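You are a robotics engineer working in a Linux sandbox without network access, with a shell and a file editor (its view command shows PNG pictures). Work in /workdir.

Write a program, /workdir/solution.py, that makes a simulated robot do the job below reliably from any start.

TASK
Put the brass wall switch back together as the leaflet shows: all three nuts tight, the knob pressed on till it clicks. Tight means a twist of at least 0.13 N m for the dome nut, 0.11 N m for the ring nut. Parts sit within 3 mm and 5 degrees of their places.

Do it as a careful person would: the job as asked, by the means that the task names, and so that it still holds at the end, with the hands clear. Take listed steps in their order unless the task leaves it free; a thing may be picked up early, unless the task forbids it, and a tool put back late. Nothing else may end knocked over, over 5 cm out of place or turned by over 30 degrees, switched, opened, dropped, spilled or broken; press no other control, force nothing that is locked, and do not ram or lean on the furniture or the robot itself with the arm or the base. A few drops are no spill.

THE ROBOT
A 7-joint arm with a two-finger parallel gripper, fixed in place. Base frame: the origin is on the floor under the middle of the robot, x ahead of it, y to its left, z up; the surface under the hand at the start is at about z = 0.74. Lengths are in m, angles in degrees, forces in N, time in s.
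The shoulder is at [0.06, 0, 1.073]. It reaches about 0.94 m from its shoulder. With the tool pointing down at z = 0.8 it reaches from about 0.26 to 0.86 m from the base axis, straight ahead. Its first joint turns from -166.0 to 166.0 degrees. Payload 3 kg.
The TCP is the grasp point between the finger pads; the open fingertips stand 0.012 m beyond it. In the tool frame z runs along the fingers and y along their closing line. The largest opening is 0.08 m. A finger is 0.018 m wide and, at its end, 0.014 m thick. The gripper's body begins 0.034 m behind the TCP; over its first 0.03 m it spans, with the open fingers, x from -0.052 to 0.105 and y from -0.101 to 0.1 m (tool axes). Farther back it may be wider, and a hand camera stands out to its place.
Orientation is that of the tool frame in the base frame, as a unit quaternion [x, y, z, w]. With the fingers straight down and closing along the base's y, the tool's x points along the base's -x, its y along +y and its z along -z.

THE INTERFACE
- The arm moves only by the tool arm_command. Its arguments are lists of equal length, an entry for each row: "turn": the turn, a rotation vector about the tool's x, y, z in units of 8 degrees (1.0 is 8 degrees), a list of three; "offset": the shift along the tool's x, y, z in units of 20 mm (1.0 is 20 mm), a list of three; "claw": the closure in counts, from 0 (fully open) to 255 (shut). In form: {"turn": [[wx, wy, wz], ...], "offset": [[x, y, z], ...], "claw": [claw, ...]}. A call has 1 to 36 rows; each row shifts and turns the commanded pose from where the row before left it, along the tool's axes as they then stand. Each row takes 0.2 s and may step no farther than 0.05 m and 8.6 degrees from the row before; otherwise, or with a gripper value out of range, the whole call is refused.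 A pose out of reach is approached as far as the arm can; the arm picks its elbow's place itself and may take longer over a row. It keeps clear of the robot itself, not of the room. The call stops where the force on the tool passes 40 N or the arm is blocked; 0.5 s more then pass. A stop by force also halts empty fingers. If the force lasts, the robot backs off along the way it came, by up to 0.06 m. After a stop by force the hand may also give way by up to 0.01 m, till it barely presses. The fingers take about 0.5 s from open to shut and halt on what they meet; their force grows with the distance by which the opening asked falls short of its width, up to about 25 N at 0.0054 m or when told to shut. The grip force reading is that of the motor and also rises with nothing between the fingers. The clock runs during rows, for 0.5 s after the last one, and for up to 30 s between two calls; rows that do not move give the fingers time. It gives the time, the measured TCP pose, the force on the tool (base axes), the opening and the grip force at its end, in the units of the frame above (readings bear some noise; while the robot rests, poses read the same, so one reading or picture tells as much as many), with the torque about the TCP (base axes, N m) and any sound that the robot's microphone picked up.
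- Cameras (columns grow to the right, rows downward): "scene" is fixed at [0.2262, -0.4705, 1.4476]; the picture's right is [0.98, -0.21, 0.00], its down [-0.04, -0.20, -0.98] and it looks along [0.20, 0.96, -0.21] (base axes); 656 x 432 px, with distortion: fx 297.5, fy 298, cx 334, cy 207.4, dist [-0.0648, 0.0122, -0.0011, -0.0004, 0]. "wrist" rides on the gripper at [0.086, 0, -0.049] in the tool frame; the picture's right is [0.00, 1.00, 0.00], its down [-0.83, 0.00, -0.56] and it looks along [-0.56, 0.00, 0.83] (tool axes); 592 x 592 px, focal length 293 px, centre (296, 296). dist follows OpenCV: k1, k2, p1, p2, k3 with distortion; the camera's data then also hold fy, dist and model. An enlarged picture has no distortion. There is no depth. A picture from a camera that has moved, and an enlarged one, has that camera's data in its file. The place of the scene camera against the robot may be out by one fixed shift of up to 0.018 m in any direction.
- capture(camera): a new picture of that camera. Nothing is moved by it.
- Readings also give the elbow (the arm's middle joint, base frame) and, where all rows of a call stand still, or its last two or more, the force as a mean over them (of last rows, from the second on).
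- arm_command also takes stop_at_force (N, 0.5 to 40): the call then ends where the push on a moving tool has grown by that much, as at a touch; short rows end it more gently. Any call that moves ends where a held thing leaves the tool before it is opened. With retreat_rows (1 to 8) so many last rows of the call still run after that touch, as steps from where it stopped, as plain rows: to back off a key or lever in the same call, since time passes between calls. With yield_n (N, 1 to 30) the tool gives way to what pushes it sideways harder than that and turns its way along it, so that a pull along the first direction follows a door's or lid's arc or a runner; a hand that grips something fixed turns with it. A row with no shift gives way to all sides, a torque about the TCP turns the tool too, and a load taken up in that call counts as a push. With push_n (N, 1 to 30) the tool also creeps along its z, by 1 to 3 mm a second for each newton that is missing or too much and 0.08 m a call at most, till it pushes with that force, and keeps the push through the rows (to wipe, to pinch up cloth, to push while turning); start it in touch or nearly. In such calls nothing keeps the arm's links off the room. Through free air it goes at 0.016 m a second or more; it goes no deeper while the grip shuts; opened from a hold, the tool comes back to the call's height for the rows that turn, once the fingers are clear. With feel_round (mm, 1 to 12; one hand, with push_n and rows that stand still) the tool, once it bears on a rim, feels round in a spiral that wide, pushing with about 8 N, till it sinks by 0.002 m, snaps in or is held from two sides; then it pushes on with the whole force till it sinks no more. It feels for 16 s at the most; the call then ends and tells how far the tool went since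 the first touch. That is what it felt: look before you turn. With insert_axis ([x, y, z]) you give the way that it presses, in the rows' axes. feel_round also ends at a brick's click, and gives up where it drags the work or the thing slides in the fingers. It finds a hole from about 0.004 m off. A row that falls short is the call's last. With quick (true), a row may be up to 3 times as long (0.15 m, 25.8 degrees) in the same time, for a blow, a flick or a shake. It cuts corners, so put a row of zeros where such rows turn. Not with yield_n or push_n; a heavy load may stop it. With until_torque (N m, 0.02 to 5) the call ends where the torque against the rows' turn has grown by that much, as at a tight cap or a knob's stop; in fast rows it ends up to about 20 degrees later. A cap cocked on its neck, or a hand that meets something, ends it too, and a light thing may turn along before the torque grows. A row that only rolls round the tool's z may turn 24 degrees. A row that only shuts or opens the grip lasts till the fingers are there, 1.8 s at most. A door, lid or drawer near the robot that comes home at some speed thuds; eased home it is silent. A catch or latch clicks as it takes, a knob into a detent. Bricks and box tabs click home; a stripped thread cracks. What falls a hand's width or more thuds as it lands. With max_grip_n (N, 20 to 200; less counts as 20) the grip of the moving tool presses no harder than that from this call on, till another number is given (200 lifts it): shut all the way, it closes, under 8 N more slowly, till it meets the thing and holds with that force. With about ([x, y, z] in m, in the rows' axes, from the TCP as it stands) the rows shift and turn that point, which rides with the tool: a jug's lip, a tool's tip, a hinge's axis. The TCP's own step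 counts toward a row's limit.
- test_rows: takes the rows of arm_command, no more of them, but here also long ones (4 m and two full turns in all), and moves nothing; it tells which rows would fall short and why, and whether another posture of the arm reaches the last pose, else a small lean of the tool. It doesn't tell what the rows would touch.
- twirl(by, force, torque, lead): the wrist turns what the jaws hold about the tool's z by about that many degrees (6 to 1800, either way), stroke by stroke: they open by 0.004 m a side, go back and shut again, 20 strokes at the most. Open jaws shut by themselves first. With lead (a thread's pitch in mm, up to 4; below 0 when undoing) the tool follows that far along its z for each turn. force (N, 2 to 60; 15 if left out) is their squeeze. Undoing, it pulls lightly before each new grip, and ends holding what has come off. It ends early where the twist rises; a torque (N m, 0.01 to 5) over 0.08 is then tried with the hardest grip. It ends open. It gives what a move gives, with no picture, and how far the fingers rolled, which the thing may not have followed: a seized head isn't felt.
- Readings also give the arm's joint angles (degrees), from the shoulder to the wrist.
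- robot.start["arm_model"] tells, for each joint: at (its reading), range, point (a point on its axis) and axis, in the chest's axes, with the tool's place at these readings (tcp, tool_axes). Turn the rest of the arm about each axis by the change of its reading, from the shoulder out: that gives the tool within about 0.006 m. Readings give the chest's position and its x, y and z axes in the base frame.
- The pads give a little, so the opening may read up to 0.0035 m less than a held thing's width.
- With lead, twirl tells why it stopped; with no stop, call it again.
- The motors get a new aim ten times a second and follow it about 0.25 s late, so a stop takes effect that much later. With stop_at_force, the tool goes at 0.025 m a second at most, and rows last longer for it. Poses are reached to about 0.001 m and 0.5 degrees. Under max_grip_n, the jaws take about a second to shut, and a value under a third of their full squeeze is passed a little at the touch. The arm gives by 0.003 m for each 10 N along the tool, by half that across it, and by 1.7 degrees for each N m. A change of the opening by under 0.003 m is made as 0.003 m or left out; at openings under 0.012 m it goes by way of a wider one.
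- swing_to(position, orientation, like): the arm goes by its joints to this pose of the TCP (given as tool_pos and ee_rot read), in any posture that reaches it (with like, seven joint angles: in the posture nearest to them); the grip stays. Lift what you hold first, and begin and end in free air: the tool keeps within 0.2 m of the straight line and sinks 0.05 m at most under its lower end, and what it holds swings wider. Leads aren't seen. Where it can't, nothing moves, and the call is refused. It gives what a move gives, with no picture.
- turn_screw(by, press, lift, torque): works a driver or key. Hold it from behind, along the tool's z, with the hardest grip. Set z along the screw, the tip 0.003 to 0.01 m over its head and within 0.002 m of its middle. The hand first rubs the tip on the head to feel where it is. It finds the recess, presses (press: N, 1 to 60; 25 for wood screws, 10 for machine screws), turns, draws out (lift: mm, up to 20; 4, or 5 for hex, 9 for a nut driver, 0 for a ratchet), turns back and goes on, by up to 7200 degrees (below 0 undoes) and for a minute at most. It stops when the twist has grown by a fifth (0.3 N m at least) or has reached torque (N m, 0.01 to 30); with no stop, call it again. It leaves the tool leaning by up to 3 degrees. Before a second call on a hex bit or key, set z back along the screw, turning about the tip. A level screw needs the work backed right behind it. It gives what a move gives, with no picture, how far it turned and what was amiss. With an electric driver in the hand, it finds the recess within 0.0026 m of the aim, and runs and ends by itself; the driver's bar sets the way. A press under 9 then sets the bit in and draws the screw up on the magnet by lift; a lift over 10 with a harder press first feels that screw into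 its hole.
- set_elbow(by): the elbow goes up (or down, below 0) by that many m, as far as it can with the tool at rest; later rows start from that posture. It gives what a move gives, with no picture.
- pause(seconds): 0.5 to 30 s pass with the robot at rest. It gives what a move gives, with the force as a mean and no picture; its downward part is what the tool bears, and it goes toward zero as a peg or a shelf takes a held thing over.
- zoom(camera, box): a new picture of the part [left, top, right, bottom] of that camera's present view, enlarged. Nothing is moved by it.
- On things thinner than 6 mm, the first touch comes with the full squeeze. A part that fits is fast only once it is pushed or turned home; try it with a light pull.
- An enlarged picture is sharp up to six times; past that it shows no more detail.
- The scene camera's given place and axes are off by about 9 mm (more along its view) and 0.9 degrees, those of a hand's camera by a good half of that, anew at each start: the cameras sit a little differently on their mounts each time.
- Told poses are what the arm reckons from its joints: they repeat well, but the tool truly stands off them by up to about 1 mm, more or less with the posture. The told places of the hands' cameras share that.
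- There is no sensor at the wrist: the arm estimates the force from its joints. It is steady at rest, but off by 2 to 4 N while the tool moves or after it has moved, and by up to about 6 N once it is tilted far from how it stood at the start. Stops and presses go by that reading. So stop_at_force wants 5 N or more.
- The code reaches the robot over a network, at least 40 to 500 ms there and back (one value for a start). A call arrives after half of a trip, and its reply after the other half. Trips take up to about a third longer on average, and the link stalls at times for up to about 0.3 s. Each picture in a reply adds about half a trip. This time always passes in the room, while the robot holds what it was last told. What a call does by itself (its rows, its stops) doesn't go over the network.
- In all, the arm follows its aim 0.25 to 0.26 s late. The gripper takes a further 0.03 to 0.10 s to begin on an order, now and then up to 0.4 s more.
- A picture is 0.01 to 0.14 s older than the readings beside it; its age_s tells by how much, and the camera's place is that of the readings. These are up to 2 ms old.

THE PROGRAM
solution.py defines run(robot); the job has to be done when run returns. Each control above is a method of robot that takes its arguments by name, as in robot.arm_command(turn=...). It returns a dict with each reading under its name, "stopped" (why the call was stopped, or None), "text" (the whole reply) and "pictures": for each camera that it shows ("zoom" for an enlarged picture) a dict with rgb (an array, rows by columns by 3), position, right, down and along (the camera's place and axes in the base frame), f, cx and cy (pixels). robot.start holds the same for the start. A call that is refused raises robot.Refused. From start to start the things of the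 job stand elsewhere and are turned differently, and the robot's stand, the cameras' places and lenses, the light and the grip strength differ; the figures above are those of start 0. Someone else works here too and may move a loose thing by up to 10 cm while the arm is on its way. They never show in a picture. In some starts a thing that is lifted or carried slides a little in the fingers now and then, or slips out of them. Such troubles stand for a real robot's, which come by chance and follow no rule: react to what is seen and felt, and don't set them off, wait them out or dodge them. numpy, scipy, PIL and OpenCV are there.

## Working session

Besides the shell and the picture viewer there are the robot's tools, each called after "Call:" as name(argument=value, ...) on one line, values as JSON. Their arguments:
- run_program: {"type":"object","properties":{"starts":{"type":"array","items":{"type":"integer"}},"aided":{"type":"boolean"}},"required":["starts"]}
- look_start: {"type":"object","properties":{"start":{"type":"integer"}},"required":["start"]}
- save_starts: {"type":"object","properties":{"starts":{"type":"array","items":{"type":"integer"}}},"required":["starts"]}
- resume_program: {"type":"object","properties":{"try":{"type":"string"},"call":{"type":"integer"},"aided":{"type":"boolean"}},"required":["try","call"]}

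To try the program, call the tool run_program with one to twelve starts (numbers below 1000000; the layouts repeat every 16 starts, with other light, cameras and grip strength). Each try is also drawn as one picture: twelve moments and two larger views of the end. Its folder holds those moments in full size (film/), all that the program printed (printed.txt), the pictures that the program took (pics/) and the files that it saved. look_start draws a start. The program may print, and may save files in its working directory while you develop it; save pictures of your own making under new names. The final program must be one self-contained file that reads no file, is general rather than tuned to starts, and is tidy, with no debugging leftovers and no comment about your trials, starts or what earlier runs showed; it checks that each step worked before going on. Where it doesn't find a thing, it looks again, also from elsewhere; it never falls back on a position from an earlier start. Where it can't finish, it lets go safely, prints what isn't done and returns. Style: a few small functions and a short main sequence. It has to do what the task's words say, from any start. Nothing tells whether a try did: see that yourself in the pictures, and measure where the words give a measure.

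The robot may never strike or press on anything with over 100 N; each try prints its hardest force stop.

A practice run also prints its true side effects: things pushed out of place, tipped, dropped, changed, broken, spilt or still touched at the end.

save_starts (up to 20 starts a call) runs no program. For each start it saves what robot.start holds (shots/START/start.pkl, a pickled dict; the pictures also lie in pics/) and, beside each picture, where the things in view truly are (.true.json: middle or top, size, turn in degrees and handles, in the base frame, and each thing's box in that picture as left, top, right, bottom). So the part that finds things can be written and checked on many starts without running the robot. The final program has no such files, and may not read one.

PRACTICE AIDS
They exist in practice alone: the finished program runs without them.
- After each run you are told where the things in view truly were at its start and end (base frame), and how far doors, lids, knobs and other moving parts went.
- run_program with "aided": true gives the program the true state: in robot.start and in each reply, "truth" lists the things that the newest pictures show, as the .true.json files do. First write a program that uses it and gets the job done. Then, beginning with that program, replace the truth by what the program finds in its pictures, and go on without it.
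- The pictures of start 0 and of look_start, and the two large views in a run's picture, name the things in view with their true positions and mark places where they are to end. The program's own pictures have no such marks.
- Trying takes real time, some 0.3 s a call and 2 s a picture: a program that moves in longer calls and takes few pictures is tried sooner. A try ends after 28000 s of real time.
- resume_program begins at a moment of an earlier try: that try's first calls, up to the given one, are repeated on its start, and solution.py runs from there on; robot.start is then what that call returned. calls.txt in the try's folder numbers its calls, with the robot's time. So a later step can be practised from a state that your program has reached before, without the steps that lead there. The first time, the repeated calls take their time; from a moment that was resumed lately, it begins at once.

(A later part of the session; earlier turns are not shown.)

View /workdir/tmp/ms.png

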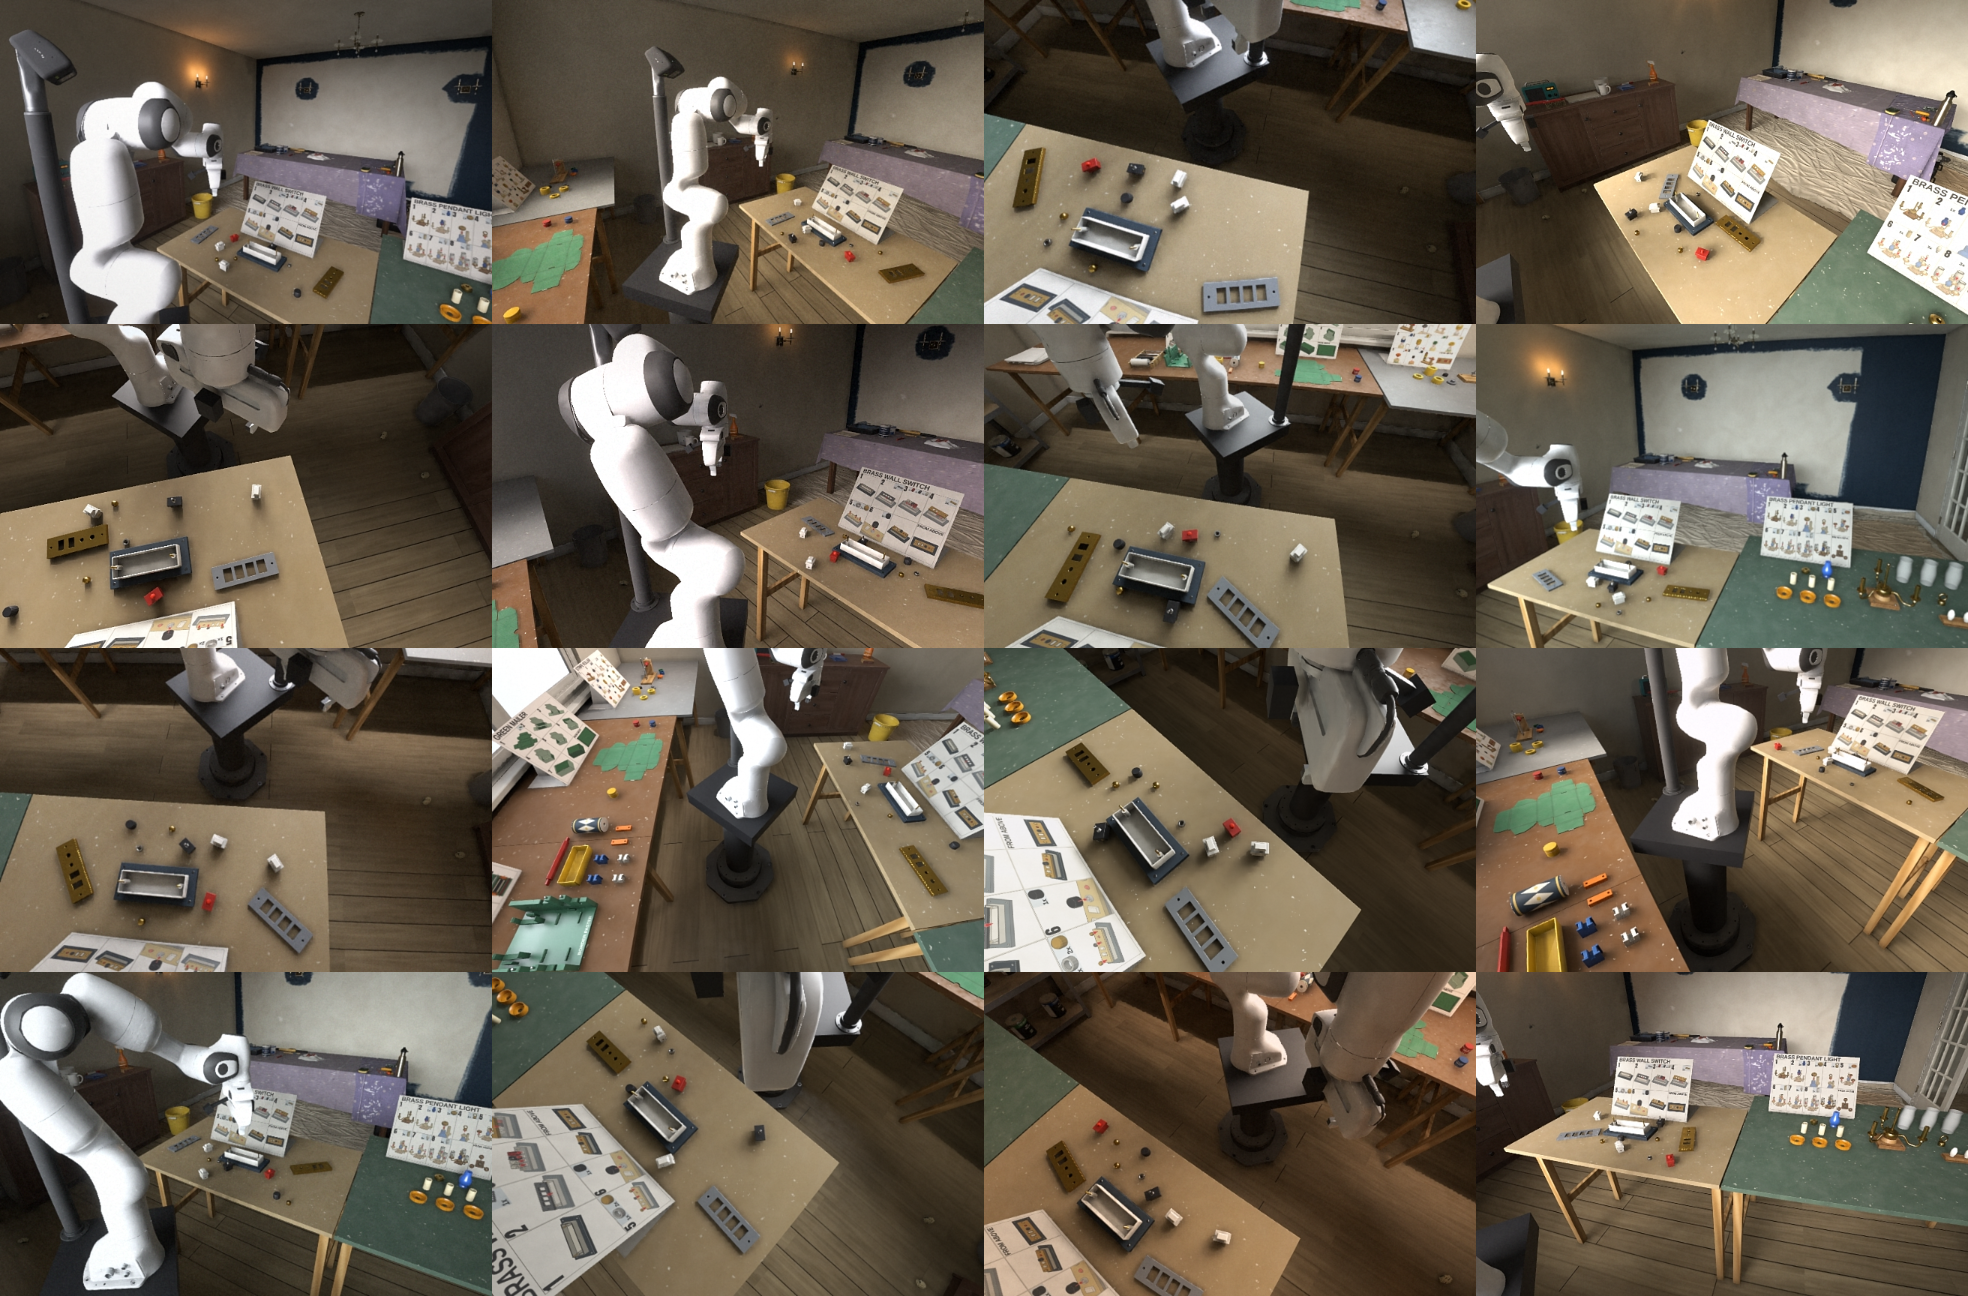

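View /workdir/tmp/m0.png

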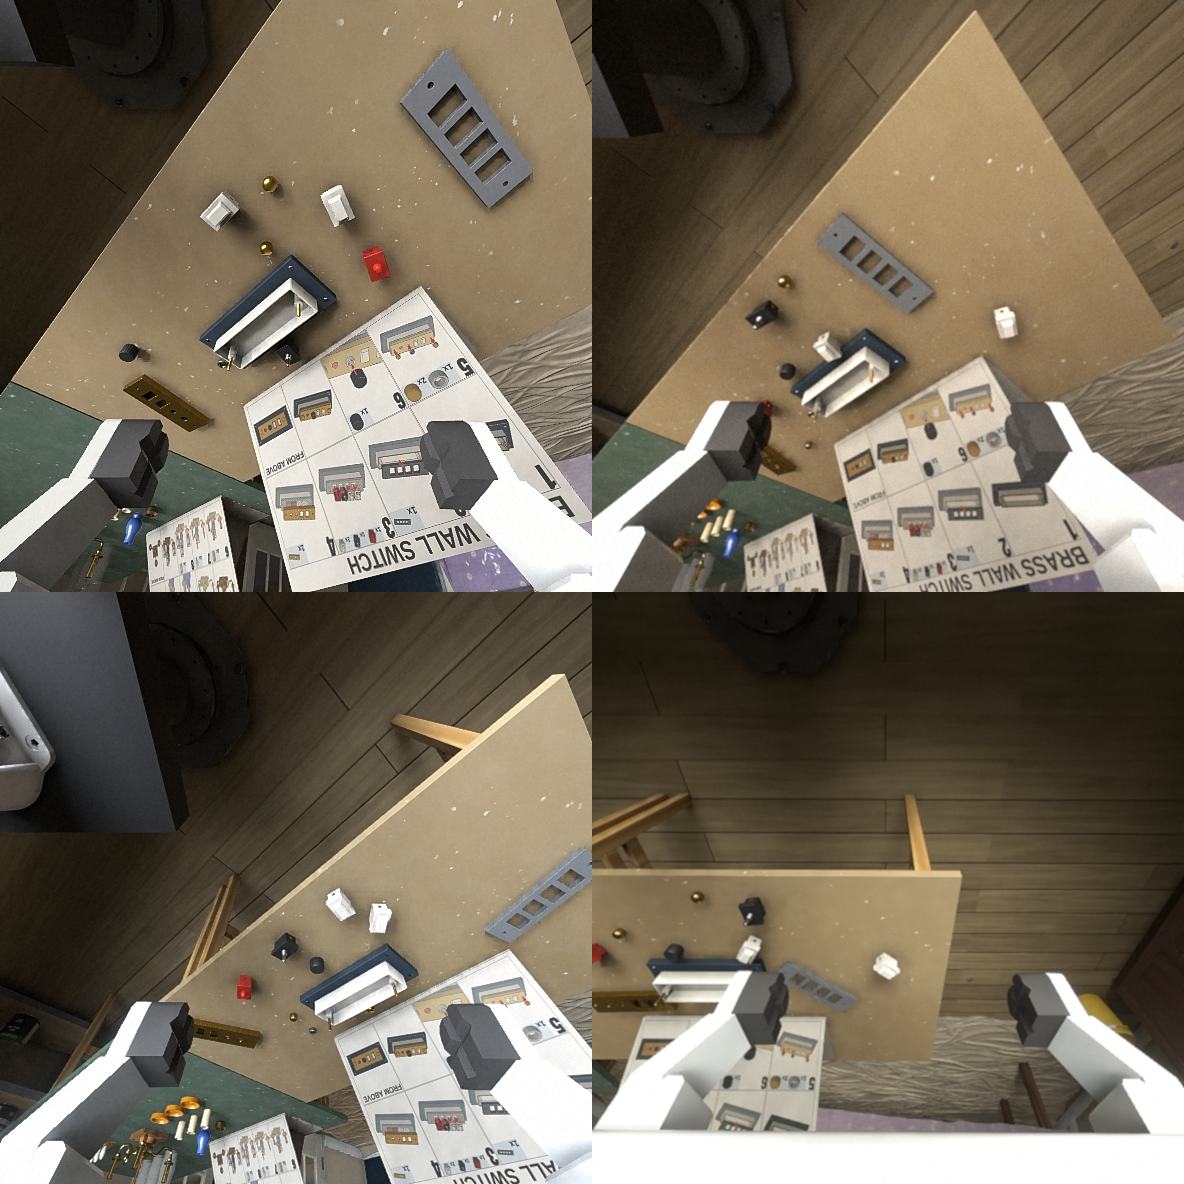

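View /workdir/tmp/m1.png

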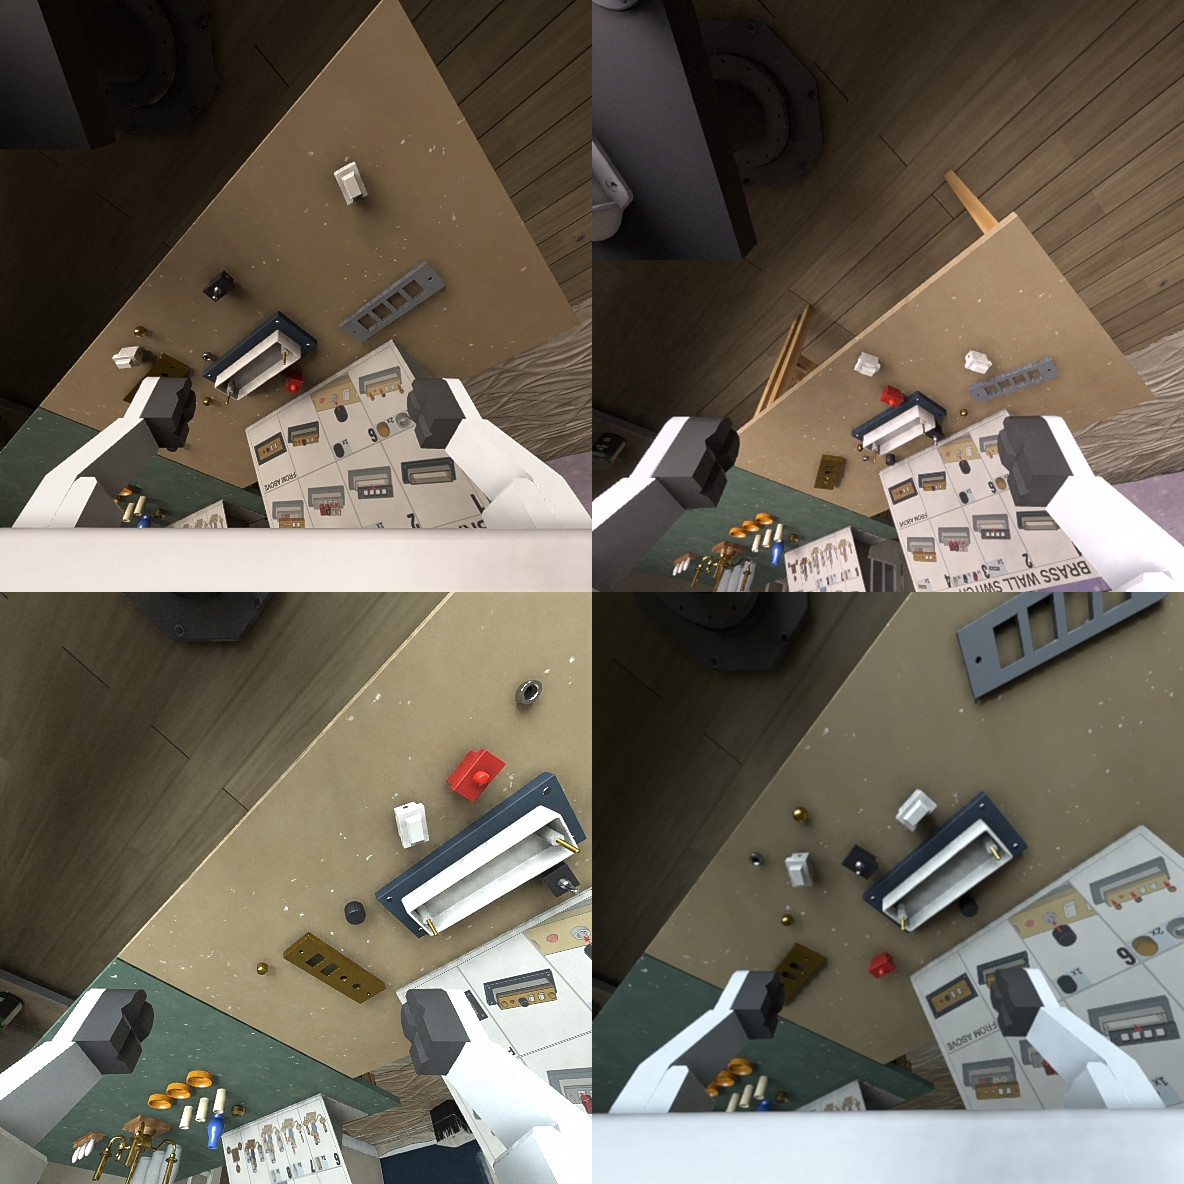

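View /workdir/tmp/m3.png

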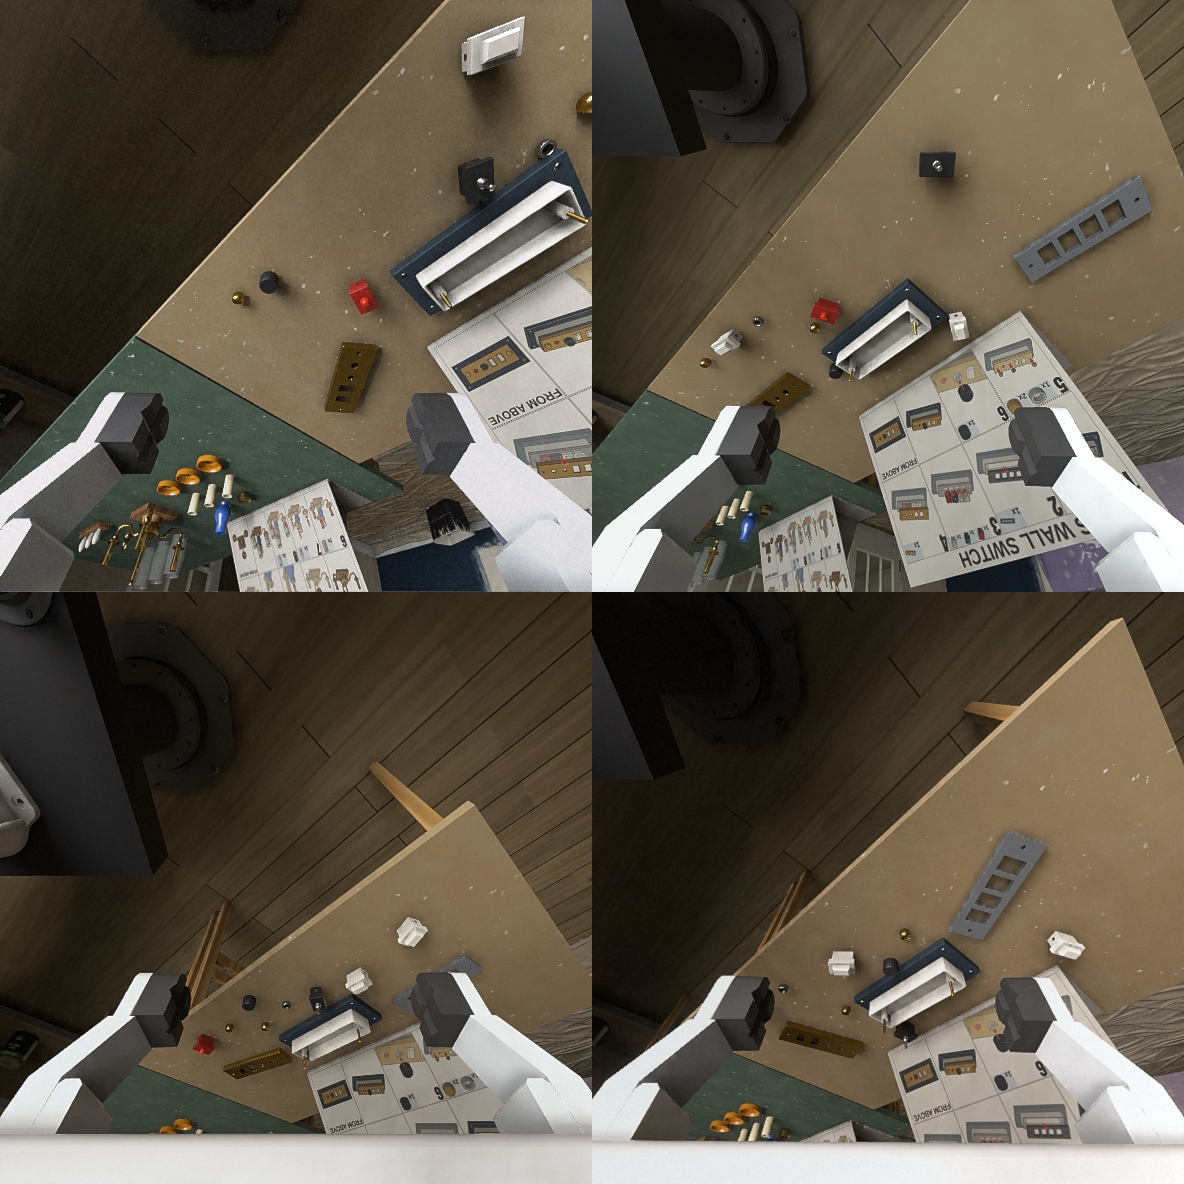

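```bash
cd /workdir; python3 - <<'E'
import pickle,numpy as np
from scipy.spatial.transform import Rotation as Rot
np.set_printoptions(precision=4,suppress=True)
for s in range(16):
    d=pickle.load(open(f'shots/{s}/start.pkl','rb'))
    R=Rot.from_quat(d['ee_rot']).as_matrix();p=np.array(d['tool_pos']);w=d['pictures']['wrist']
    print(s,R.T@(w['position']-p),R.T@w['right'],R.T@w['along'],w['f'],w['cx'],w['cy'],w['age_s'])
E
python3 -c "import cv2,scipy,numpy,PIL;print(cv2.__version__,scipy.__version__,numpy.__version__,PIL.__version__)"; pip list 2>/dev/null | head -40; which gcc g++ cc
mkdir -p dev; cat > dev/lib0.py <<'E'
import numpy as np, cv2, pickle, time
from scipy.spatial.transform import Rotation as Rot
np.set_printoptions(precision=4, suppress=True, linewidth=160)

def down(yaw, pitch=0.0):
    """tool pointing down; yaw = direction the camera looks in (deg); pitch>0 tips the fingers toward the camera's side"""
    return (Rot.from_euler('z', yaw, degrees=True) * Rot.from_quat([0, 1, 0, 0]) * Rot.from_euler('y', pitch, degrees=True))

class Arm:
    def __init__(s, robot):
        s.r = robot; s.last = robot.start; s.claw = 0; s.n = 0
    @property
    def p(s): return np.array(s.last['tool_pos'])
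    @property
    def R(s): return Rot.from_quat(s.last['ee_rot'])
    def rows(s, p, R, step=0.04, ang=8.0, n=None):
        p0, R0 = s.p, s.R
        rv = (R0.inv() * R).as_rotvec()
        if n is None: n = max(1, int(np.ceil(max(np.linalg.norm(p - p0) / step, np.degrees(np.linalg.norm(rv)) / ang))))
        T, O = [], []
        for i in range(n):
            Ri = R0 * Rot.from_rotvec(rv * i / n)
            O.append((Ri.inv().apply((p - p0) / n) / 0.02).tolist()); T.append((np.degrees(rv / n) / 8).tolist())
        return T, O
    def go(s, p, R=None, step=0.04, ang=8.0, **kw):
        p = np.array(p, float); R = s.R if R is None else R
        T, O = s.rows(p, R, step, ang)
        for i in range(0, len(T), 36):
            s.last = s.r.arm_command(turn=T[i:i+36], offset=O[i:i+36], claw=[s.claw] * len(T[i:i+36]), **kw)
            if s.last['stopped']: break
        print('go', p, '->', s.p, 'err', (s.p - p) * 1000, np.degrees((R.inv() * s.R).as_rotvec()), 'F', s.last['wrist_force'], 'w', s.last['grip_width'], s.last['stopped'], list(s.last.get('pictures', {})), s.last['clock'])
        return s.last
    def grip(s, width, **kw):
        s.claw = int(round(255 * (1 - width / 0.08)))
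        s.last = s.r.arm_command(turn=[[0, 0, 0]], offset=[[0, 0, 0]], claw=[s.claw], **kw)
        print('grip', width, s.last['grip_width'], s.last['gripper_force'], s.last['wrist_force'], s.last['stopped'])
        return s.last
    def save(s, name, rep):
        pickle.dump(rep, open(name + '.pkl', 'wb'))
        return rep
    def zoom(s, box, name, cam='wrist'):
        return s.save(name, s.r.zoom(camera=cam, box=[int(round(b)) for b in box]))['pictures']['zoom']
    def shot(s, name, cam='wrist'):
        return s.save(name, s.r.capture(camera=cam))['pictures'][cam]

def project(pic, P):
    d = np.asarray(P, float) - pic['position']
    z = d @ pic['along']
    return np.stack([pic['cx'] + pic['f'] * (d @ pic['right']) / z, pic['cy'] + pic['f'] * (d @ pic['down']) / z], -1)
E
cat > dev/e1.py <<'E'
def run(robot):
    a = Arm(robot)
    print(robot.start.keys())
    print(robot.start.get('truth'))
    r = a.go([0.40, 0.38, 1.05], down(38))
    print(r['text']); print(r.keys())
    pic = a.shot('a0')
    r = a.go([0.40, 0.38, 1.0], down(38, -25))
    pic = a.shot('a1')
    for i, b in enumerate([[100,150,300,350],[296,150,496,350],[100,300,300,500],[296,300,496,500]]):
        z = a.zoom(b, f'z{i}')
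        print({k: (v.shape if k == 'rgb' else v) for k, v in z.items()})
    r = robot.capture(camera='wrist'); print(r['text']); print(r.get('truth'))
E
cat dev/lib0.py dev/e1.py > solution.py
```

```text
0 [ 0.0861  0.0003 -0.0481] [-0.0024  1.     -0.001 ] [-0.5616 -0.0005  0.8274] 292.6 296.0 296.0 0.113
1 [ 0.0858  0.0004 -0.0481] [0.0006 1.     0.0013] [-0.5626 -0.0007  0.8268] 292.6 296.0 296.0 0.028
2 [ 0.0861 -0.0004 -0.0482] [0.0013 1.     0.0015] [-0.563  -0.0005  0.8265] 292.6 296.0 296.0 0.034
3 [ 0.0859  0.0003 -0.0482] [ 0.0004  1.     -0.0008] [-0.5632  0.0008  0.8264] 292.6 296.0 296.0 0.035
4 [ 0.0864  0.0002 -0.0476] [ 0.0003  1.     -0.    ] [-0.5622  0.0001  0.8271] 292.6 296.0 296.0 0.043
5 [ 0.0863 -0.0003 -0.0482] [ 0.0023  1.     -0.0005] [-0.5619  0.0017  0.8272] 292.6 296.0 296.0 0.029
6 [ 0.0863  0.0003 -0.0481] [0.0007 1.     0.0007] [-0.5613 -0.0001  0.8277] 292.6 296.0 296.0 0.07
7 [ 0.085   0.0003 -0.0463] [-0.0021  1.      0.0001] [-0.5631 -0.0012  0.8264] 292.6 296.0 296.0 0.031
8 [ 0.0863 -0.0005 -0.0482] [0.    1.    0.001] [-0.5622 -0.0009  0.827 ] 292.6 296.0 296.0 0.036
9 [ 0.086   0.0001 -0.0482] [-0.0003  1.     -0.0002] [-0.5627 -0.      0.8267] 292.6 296.0 296.0 0.044
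10 [ 0.0861  0.0002 -0.0481] [-0.0018  1.     -0.0011] [-0.5638 -0.0002  0.826 ] 292.6 296.0 296.0 0.034
11 [ 0.0862 -0.0001 -0.0482] [0.0016 1.     0.0013] [-0.5623 -0.0001  0.8269] 292.6 296.0 296.0 0.033
12 [ 0.0862  0.0001 -0.0482] [0.0009 1.     0.0013] [-0.5628 -0.0005  0.8266] 292.6 296.0 296.0 0.044
13 [ 0.086   0.0002 -0.048 ] [-0.0001  1.     -0.0003] [-0.5628  0.0003  0.8266] 292.6 296.0 296.0 0.045
14 [ 0.0858  0.0004 -0.0481] [-0.      1.      0.0006] [-0.5616 -0.0005  0.8274] 292.6 296.0 296.0 0.042
15 [ 0.0859 -0.0004 -0.0482] [-0.0005  1.      0.0019] [-0.5631 -0.0018  0.8264] 292.6 296.0 296.0 0.045
4.12.0 1.16.1 2.3.5 12.3.0which: no gcc in (/usr/local/sbin:/usr/local/bin:/usr/sbin:/usr/bin:/sbin:/bin)
which: no g++ in (/usr/local/sbin:/usr/local/bin:/usr/sbin:/usr/bin:/sbin:/bin)
which: no cc in (/usr/local/sbin:/usr/local/bin:/usr/sbin:/usr/bin:/sbin:/bin)
```

Call:
run_program(starts=[0], aided=true)

```text
start 0: the program ran to its end; ended at 4 s after 9 calls; force stops 0; side effects: none; picture: runs/003_start0/film.png
truly, at the start (base frame, m): switch grid middle [0.227, 0.677, 0.744], turned 51.0 degrees; rocker switch middle [0.3, 0.531, 0.759], turned 118.0 degrees; rocker switch middle [0.308, 0.387, 0.759], turned -137.0 degrees; dimmer module middle [0.551, 0.47, 0.766], turned -57.0 degrees; pilot lamp middle [0.38, 0.591, 0.759], turned 115.0 degrees; brass cover plate middle [0.719, 0.221, 0.746], turned 36.0 degrees; dome nut middle [0.365, 0.44, 0.747], turned 166.0 degrees; dome nut middle [0.279, 0.448, 0.747], turned 37.0 degrees; ring nut middle [0.596, 0.348, 0.744], turned -143.0 degrees; dimmer knob middle [0.566, 0.188, 0.75], turned 117.0 degrees
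truly, at the end (base frame, m): switch grid middle [0.227, 0.677, 0.744], turned 51.0 degrees; rocker switch middle [0.3, 0.531, 0.759], turned 118.0 degrees; rocker switch middle [0.308, 0.387, 0.759], turned -137.0 degrees; dimmer module middle [0.551, 0.47, 0.766], turned -57.0 degrees; pilot lamp middle [0.38, 0.591, 0.759], turned 115.0 degrees; brass cover plate middle [0.719, 0.221, 0.746], turned 36.0 degrees; dome nut middle [0.365, 0.44, 0.747], turned 166.0 degrees; dome nut middle [0.279, 0.448, 0.747], turned 37.0 degrees; ring nut middle [0.596, 0.348, 0.744], turned -143.0 degrees; dimmer knob middle [0.566, 0.188, 0.75], turned 117.0 degrees; leaflet middle [0.642, 0.591, 0.873], turned -45.0 degrees
792 , -0.0062]), 'down': array([0.4031, 0.3174, 0.8584]), 'along': array([ 0.6818,  0.5215, -0.513 ]), 'f': 866.1, 'cx': 580.2, 'cy': 432.2, 'age_s': 0.1, 'rgb': (592, 592, 3)}
{'position': array([0.3219, 0.3196, 1.007 ]), 'right': array([-0.6105,  0.792 , -0.0062]), 'down': array([0.4032, 0.3175, 0.8583]), 'along': array([ 0.6817,  0.5214, -0.5132]), 'f': 866.1, 'cx': 0.0, 'cy': 432.2, 'age_s': 0.103, 'rgb': (592, 592, 3)}
{'position': array([0.3219, 0.3196, 1.007 ]), 'right': array([-0.6105,  0.792 , -0.0062]), 'down': array([0.4033, 0.3176, 0.8582]), 'along': array([ 0.6817,  0.5214, -0.5133]), 'f': 866.1, 'cx': 580.2, 'cy': -11.8, 'age_s': 0.092, 'rgb': (592, 592, 3)}
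{'position': array([0.3219, 0.3196, 1.007 ]), 'right': array([-0.6105,  0.792 , -0.0063]), 'down': array([0.4033, 0.3176, 0.8582]), 'along': array([ 0.6817,  0.5213, -0.5133]), 'f': 866.1, 'cx': 0.0, 'cy': -11.8, 'age_s': 0.095, 'rgb': (592, 592, 3)}
taken
[{'name': 'switch grid', 'centre': [0.227, 0.677, 0.744], 'size': [0.176, 0.058, 0.008], 'yaw': 51.0, 'tilt': 0, 'foot_top_z': [0.74, 0.748]}, {'name': 'rocker switch', 'centre': [0.3, 0.531, 0.759], 'size': [0.027, 0.042, 0.038], 'yaw': 118.0, 'tilt': 0, 'foot_top_z': [0.74, 0.778]}, {'name': 'rocker switch', 'centre': [0.308, 0.387, 0.759], 'size': [0.027, 0.042, 0.038], 'yaw': -137.0, 'tilt': 0, 'foot_top_z': [0.74, 0.778]}, {'name': 'dimmer module', 'centre': [0.551, 0.47, 0.766], 'size': [0.027, 0.042, 0.051], 'yaw': -57.0, 'tilt': 0, 'foot_top_z': [0.74, 0.791]}, {'name': 'pilot lamp', 'centre': [0.38, 0.591, 0.759], 'size': [0.027, 0.042, 0.038], 'yaw': 115.0, 'tilt': 0, 'foot_top_z': [0.74, 0.778]}, {'name': 'brass cover plate', 'centre': [0.719, 0.221, 0.746], 'size': [0.176, 0.058, 0.012], 'yaw': 36.0, 'tilt': 0, 'foot_top_z': [0.74, 0.752]}, {'name': 'dome nut', 'centre': [0.365, 0.44, 0.747], 'size': [0.018, 0.018, 0.015], 'yaw': 166.0, 'tilt': 0, 'foot_top_z': [0.74, 0.755]}, {'name': 'dome nut', 'centre': [0.279, 0.448, 0.747], 'size': [0.018, 0.018, 0.015], 'yaw': 37.0, 'tilt': 0, 'foot_top_z': [0.74, 0.755]}, {'name': 'ring nut', 'centre': [0.596, 0.348, 0.744], 'size': [0.018, 0.018, 0.008], 'yaw': -143.0, 'tilt': 0, 'foot_top_z': [0.74, 0.748]}, {'name': 'dimmer knob', 'centre': [0.566, 0.188, 0.75], 'size': [0.027, 0.027, 0.02], 'yaw': 117.0, 'tilt': 0, 'foot_top_z': [0.74, 0.76]}, {'name': 'leaflet', 'centre': [0.642, 0.591, 0.873], 'size': [0.42, 0.193, 0.265], 'yaw': -45.0, 'tilt': 0, 'foot_top_z':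 [0.74, 1.005]}]
```

```bash
cd /workdir/runs/003_start0; ls -R . | head -60; cat calls.txt; cut -c1-300 printed.txt | head -50; python3 - <<'E'
import pickle,cv2,numpy as np
z=[pickle.load(open(f'z{i}.pkl','rb'))['pictures']['zoom']['rgb'] for i in range(4)]
cv2.imwrite('/workdir/tmp/a.png',np.vstack([np.hstack(z[:2]),np.hstack(z[2:])])[...,::-1])
z=[pickle.load(open(f'a{i}.pkl','rb'))['pictures']['wrist']['rgb'] for i in range(2)]
cv2.imwrite('/workdir/tmp/b.png',np.hstack(z[:2])[...,::-1])
E
```

```text
.:
a0.pkl
a1.pkl
calls.txt
film
film.png
pics
printed.txt
solution.py
z0.pkl
z1.pkl
z2.pkl
z3.pkl

./film:
00_0s.png
01_0s.png
02_0s.png
03_0s.png
04_0s.png
05_0s.png
06_4s.png
07_4s.png
08_4s.png
09_4s.png
10_4s.png
11_4s.png

./pics:
000_scene.json
000_scene.png
000_wrist.json
000_wrist.png
002_wrist.json
002_wrist.png
004_wrist.json
004_wrist.png
005_zoom.json
005_zoom.png
006_zoom.json
006_zoom.png
007_zoom.json
007_zoom.png
008_zoom.json
008_zoom.png
009_wrist.json
009_wrist.png
1 1.6 s arm_command
2 1.7 s capture
3 3.2 s arm_command
4 3.3 s capture
5 3.6 s zoom
6 3.8 s zoom
7 4.0 s zoom
8 4.1 s zoom
9 4.3 s capture
dict_keys(['stopped', 'text', 'clock', 'tool_pos', 'ee_rot', 'wrist_force', 'torque', 'grip_width', 'gripper_force', 'joint angles', 'elbow', 'chest position', 'chest axes', 'truth', 'pictures', 'arm_model'])
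[{'name': 'switch grid', 'centre': [0.227, 0.677, 0.744], 'size': [0.176, 0.058, 0.008], 'yaw': 51.0, 'tilt': 0, 'foot_top_z': [0.74, 0.748]}, {'name': 'rocker switch', 'centre': [0.3, 0.531, 0.759], 'size': [0.027, 0.042, 0.038], 'yaw': 118.0, 'tilt': 0, 'foot_top_z': [0.74, 0.778]}, {'name': 'rock
go [0.4  0.38 1.05] -> [0.4    0.3794 1.0506] err [ 0.  -0.6  0.6] [-0.3624 -0.0036 -0.1745] F [0.0, -1.2, 2.1] w 0.08 None [] 1.6
clock: 1.6
tool_pos: [0.4, 0.3794, 1.0506]
ee_rot: [-0.327, 0.945, 0.003, -0.001]
wrist_force: [0.0, -1.2, 2.1]
torque: [0.12, -0.15, 0.01]
grip_width: 0.08
gripper_force: 0.0
joint angles: [56.5, -5.2, -8.3, 127.8, -0.5, 57.3, 10.3]
elbow: [0.099, 0.0369, 1.3949]
joints allow a turn about the tool's z of: [100.0, -220.0]
chest position: [0.0001, 0.0, 1.0729]
chest axes: [[1.0, 0.0, 0.0001], [0.0, 1.0, 0.0001], [-0.0001, -0.0001, 1.0]]
dict_keys(['stopped', 'text', 'clock', 'tool_pos', 'ee_rot', 'wrist_force', 'torque', 'grip_width', 'gripper_force', 'joint angles', 'elbow', "joints allow a turn about the tool's z of", 'chest position', 'chest axes', 'truth', 'pictures'])
go [0.4  0.38 1.  ] -> [0.4005 0.3798 0.9994] err [ 0.5 -0.2 -0.6] [0.5722 0.0256 0.1127] F [-1.3, -1.4, -0.6] w 0.08 None [] 3.2
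{'position': array([0.3219, 0.3195, 1.0069]), 'right': array([-0.6104,  0.792 , -0.0062]), 'down': array([0.4031, 0.3174, 0.8584]), 'along': array([ 0.6818,  0.5215, -0.513 ]), 'f': 866.1, 'cx': 580.2, 'cy': 432.2, 'age_s': 0.1, 'rgb': (592, 592, 3)}
{'position': array([0.3219, 0.3196, 1.007 ]), 'right': array([-0.6105,  0.792 , -0.0062]), 'down': array([0.4032, 0.3175, 0.8583]), 'along': array([ 0.6817,  0.5214, -0.5132]), 'f': 866.1, 'cx': 0.0, 'cy': 432.2, 'age_s': 0.103, 'rgb': (592, 592, 3)}
{'position': array([0.3219, 0.3196, 1.007 ]), 'right': array([-0.6105,  0.792 , -0.0062]), 'down': array([0.4033, 0.3176, 0.8582]), 'along': array([ 0.6817,  0.5214, -0.5133]), 'f': 866.1, 'cx': 580.2, 'cy': -11.8, 'age_s': 0.092, 'rgb': (592, 592, 3)}
{'position': array([0.3219, 0.3196, 1.007 ]), 'right': array([-0.6105,  0.792 , -0.0063]), 'down': array([0.4033, 0.3176, 0.8582]), 'along': array([ 0.6817,  0.5213, -0.5133]), 'f': 866.1, 'cx': 0.0, 'cy': -11.8, 'age_s': 0.095, 'rgb': (592, 592, 3)}
taken
[{'name': 'switch grid', 'centre': [0.227, 0.677, 0.744], 'size': [0.176, 0.058, 0.008], 'yaw': 51.0, 'tilt': 0, 'foot_top_z': [0.74, 0.748]}, {'name': 'rocker switch', 'centre': [0.3, 0.531, 0.759], 'size': [0.027, 0.042, 0.038], 'yaw': 118.0, 'tilt': 0, 'foot_top_z': [0.74, 0.778]}, {'name': 'rock
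```

View /workdir/tmp/a.png

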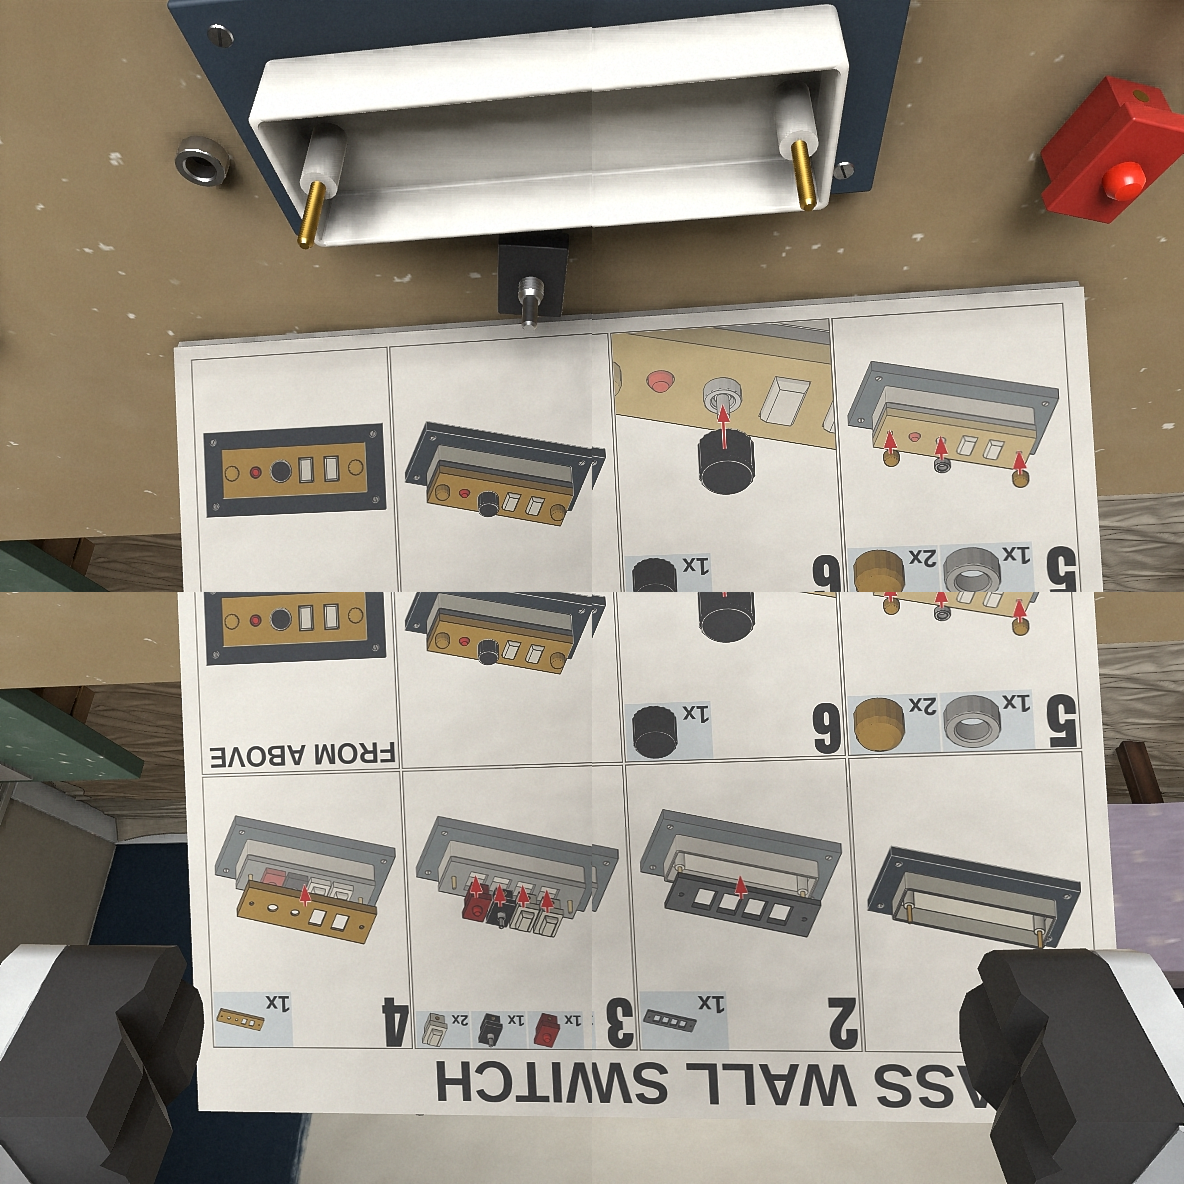

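View /workdir/tmp/b.png

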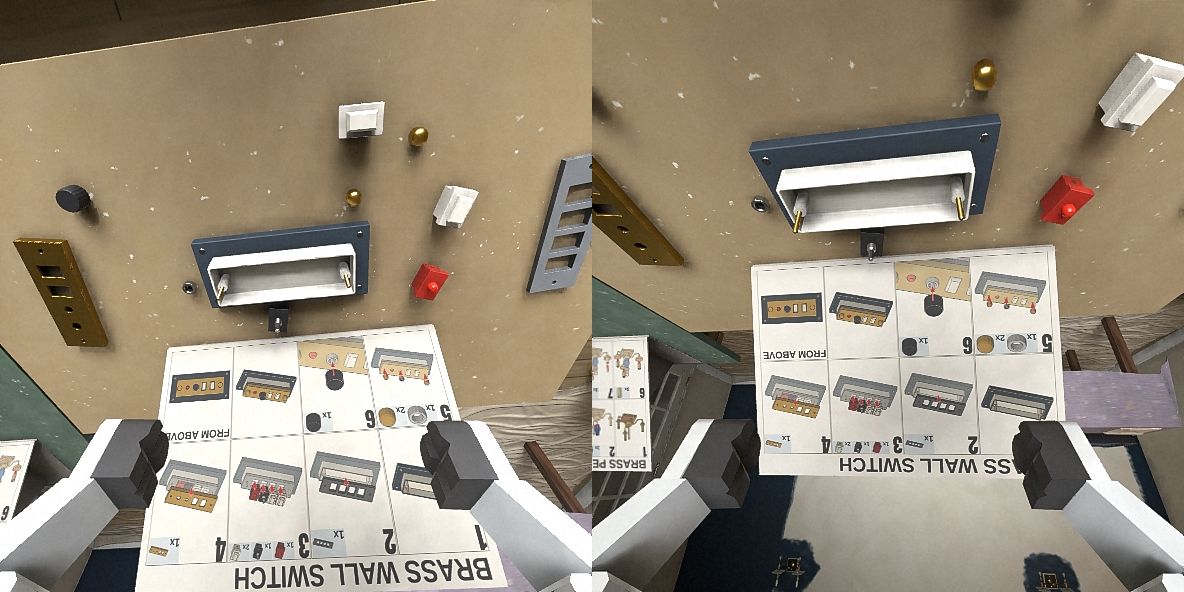

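```bash
cd /workdir; cat > dev/e2.py <<'E'
def run(robot):
    a = Arm(robot)
    a.go([0.40, 0.38, 1.0], down(45))
    def z(off=(0,0,0), turn=(0,0,0), n=1):
        p0, R0 = a.p, a.R
        a.last = robot.arm_command(turn=[[t/8 for t in turn]]+[[0,0,0]]*(n-1), offset=[[o/20 for o in off]]+[[0,0,0]]*(n-1), claw=[0]*n)
        print(off, turn, n, 'moved', R0.inv().apply(a.p-p0)*1000, np.degrees((R0.inv()*a.R).as_rotvec()), a.p, a.last['wrist_force'], a.last['torque'], a.last['joint angles'])
    for i in range(3): z()
    z(n=5)
    for i in range(6): z((0.3,0,0))
    for i in range(6): z((-0.3,0,0))
    for i in range(6): z((0,0.3,0))
    for i in range(6): z((0,-0.3,0))
    for i in range(4): z((0,0,0.3))
    for i in range(4): z((0,0,-0.3))
    for i in range(4): z(turn=(0,0,0.2))
    for i in range(4): z(turn=(0.2,0,0))
    for i in range(4): z(turn=(0,0.2,0))
    for i in range(3):
        z((20,0,0)); z((-20,0,0)); z((0,20,0)); z((0,-20,0)); z((0,0,20)); z((0,0,-20))
    print(robot.test_rows(turn=[[0,0,0]], offset=[[-25,0,10]], claw=[0]))
    print(robot.test_rows(turn=[[0,0,0]], offset=[[-5,0,10]], claw=[0]))
    print(robot.pause(seconds=1)['text'])
E
cat dev/lib0.py dev/e2.py > solution.py
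```

```text
(no output)
```

Call:
run_program(starts=[0])

```text
start 0: the program ran to its end; ended at 59 s after 70 calls; force stops 0; side effects: none; picture: runs/004_start0/film.png
truly, at the start (base frame, m): switch grid middle [0.227, 0.677, 0.744], turned 51.0 degrees; rocker switch middle [0.3, 0.531, 0.759], turned 118.0 degrees; rocker switch middle [0.308, 0.387, 0.759], turned -137.0 degrees; dimmer module middle [0.551, 0.47, 0.766], turned -57.0 degrees; pilot lamp middle [0.38, 0.591, 0.759], turned 115.0 degrees; brass cover plate middle [0.719, 0.221, 0.746], turned 36.0 degrees; dome nut middle [0.365, 0.44, 0.747], turned 166.0 degrees; dome nut middle [0.279, 0.448, 0.747], turned 37.0 degrees; ring nut middle [0.596, 0.348, 0.744], turned -143.0 degrees; dimmer knob middle [0.566, 0.188, 0.75], turned 117.0 degrees
truly, at the end (base frame, m): switch grid middle [0.227, 0.677, 0.744], turned 51.0 degrees; rocker switch middle [0.3, 0.531, 0.759], turned 118.0 degrees; rocker switch middle [0.308, 0.387, 0.759], turned -137.0 degrees; dimmer module middle [0.551, 0.47, 0.766], turned -57.0 degrees; pilot lamp middle [0.38, 0.591, 0.759], turned 115.0 degrees; brass cover plate middle [0.719, 0.221, 0.746], turned 36.0 degrees; dome nut middle [0.365, 0.44, 0.747], turned 166.0 degrees; dome nut middle [0.279, 0.448, 0.747], turned 37.0 degrees; ring nut middle [0.596, 0.348, 0.744], turned -143.0 degrees; dimmer knob middle [0.566, 0.188, 0.75], turned 117.0 degrees; leaflet middle [0.642, 0.591, 0.873], turned -45.0 degrees
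, 130.5, -1.3, 51.1, 7.3]
(0, -20, 0) (0, 0, 0) 1 moved [  0.4296 -19.6606   0.4538] [-0.1492  0.0619 -0.1074] [0.3998 0.3795 1.    ] [0.3, -0.7, 0.9] [-0.05, -0.07, -0.09] [54.5, -1.2, -6.2, 131.0, -1.3, 50.9, 4.9]
(0, 0, 20) (0, 0, 0) 1 moved [ 0.0053 -0.0634 19.3043] [ 0.1492 -0.0619  0.1074] [0.3999 0.3791 0.9807] [1.1, -0.9, -0.4] [0.0, -0.1, -0.24] [54.3, 0.5, -6.0, 132.2, -1.2, 48.0, 4.9]
(0, 0, -20) (0, 0, 0) 1 moved [  0.1135   0.0147 -19.1031] [0. 0. 0.] [0.3997 0.3794 0.9998] [-0.5, 1.2, -1.4] [-0.17, -0.24, -0.16] [54.2, -1.2, -5.8, 131.0, -1.4, 50.8, 5.0]
(20, 0, 0) (0, 0, 0) 1 moved [19.7998 -0.4272 -0.4067] [0. 0. 0.] [0.3858 0.3653 1.0004] [-1.2, -0.3, 0.8] [0.04, -0.15, -0.02] [54.1, -4.4, -5.6, 134.8, -1.8, 50.2, 5.5]
(-20, 0, 0) (0, 0, 0) 1 moved [-20.3665   0.2918   0.3038] [-0.0431  0.1062 -0.0011] [0.4002 0.3797 0.9999] [0.0, -0.8, 1.3] [0.13, -0.12, -0.1] [53.9, -1.0, -5.5, 130.8, -1.3, 51.0, 5.0]
(0, 20, 0) (0, 0, 0) 1 moved [-0.1438 20.0863 -0.1438] [ 0.0431 -0.1062  0.0011] [0.3863 0.3942 0.9997] [-0.5, -1.5, 1.6] [0.27, -0.06, -0.13] [54.9, -0.8, -4.3, 130.5, -1.3, 51.0, 7.3]
(0, -20, 0) (0, 0, 0) 1 moved [  0.5678 -20.237   -0.0347] [-0.1492  0.0619 -0.1074] [0.4    0.3793 1.0001] [1.1, -1.2, -0.2] [0.09, 0.09, -0.01] [53.6, -1.2, -5.3, 131.0, -1.3, 50.9, 4.9]
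(0, 0, 20) (0, 0, 0) 1 moved [-0.6379  0.17   20.1942] [ 0.1492 -0.0619  0.1074] [0.4004 0.3795 0.9799] [-2.6, -1.4, -0.2] [0.23, -0.34, -0.03] [53.4, 0.7, -5.1, 132.0, -1.2, 48.0, 4.9]
(0, 0, -20) (0, 0, 0) 1 moved [  0.8239  -0.437  -20.0886] [0. 0. 0.] [0.4   0.379 1.   ] [-1.7, -0.3, -1.2] [0.05, -0.38, -0.08] [53.3, -1.2, -4.9, 131.0, -1.3, 50.9, 5.0]
{'stopped': None, 'text': 'would fall short: row 1 (row 1: the arm is stretched; short by 0.219 m and 0.0 degrees; no clear posture reaches the last pose from here)', 'would fall short': 'row 1 (row 1: the arm is stretched; short by 0.219 m and 0.0 degrees; no clear posture reaches the last pose from here)', 'pictures': {}}
{'stopped': None, 'text': 'every row is in reach', 'every row is in reach': '', 'pictures': {}}
clock: 59.1
tool_pos: [0.4001, 0.3792, 0.9999]
ee_rot: [-0.376, 0.926, -0.01, -0.001]
wrist_force: [-1.8, -0.3, -1.4]
mean force: [-1.71, -0.25, -1.36]
torque: [0.05, -0.41, -0.05]
grip_width: 0.08
gripper_force: 0.0
joint angles: [53.3, -1.1, -4.9, 131.0, -1.3, 50.9, 5.0]
elbow: [0.1111, 0.0569, 1.391]
chest position: [0.0002, 0.0001, 1.0729]
chest axes: [[1.0, 0.0, 0.0], [0.0, 1.0, 0.0], [0.0, 0.0, 1.0]]
```

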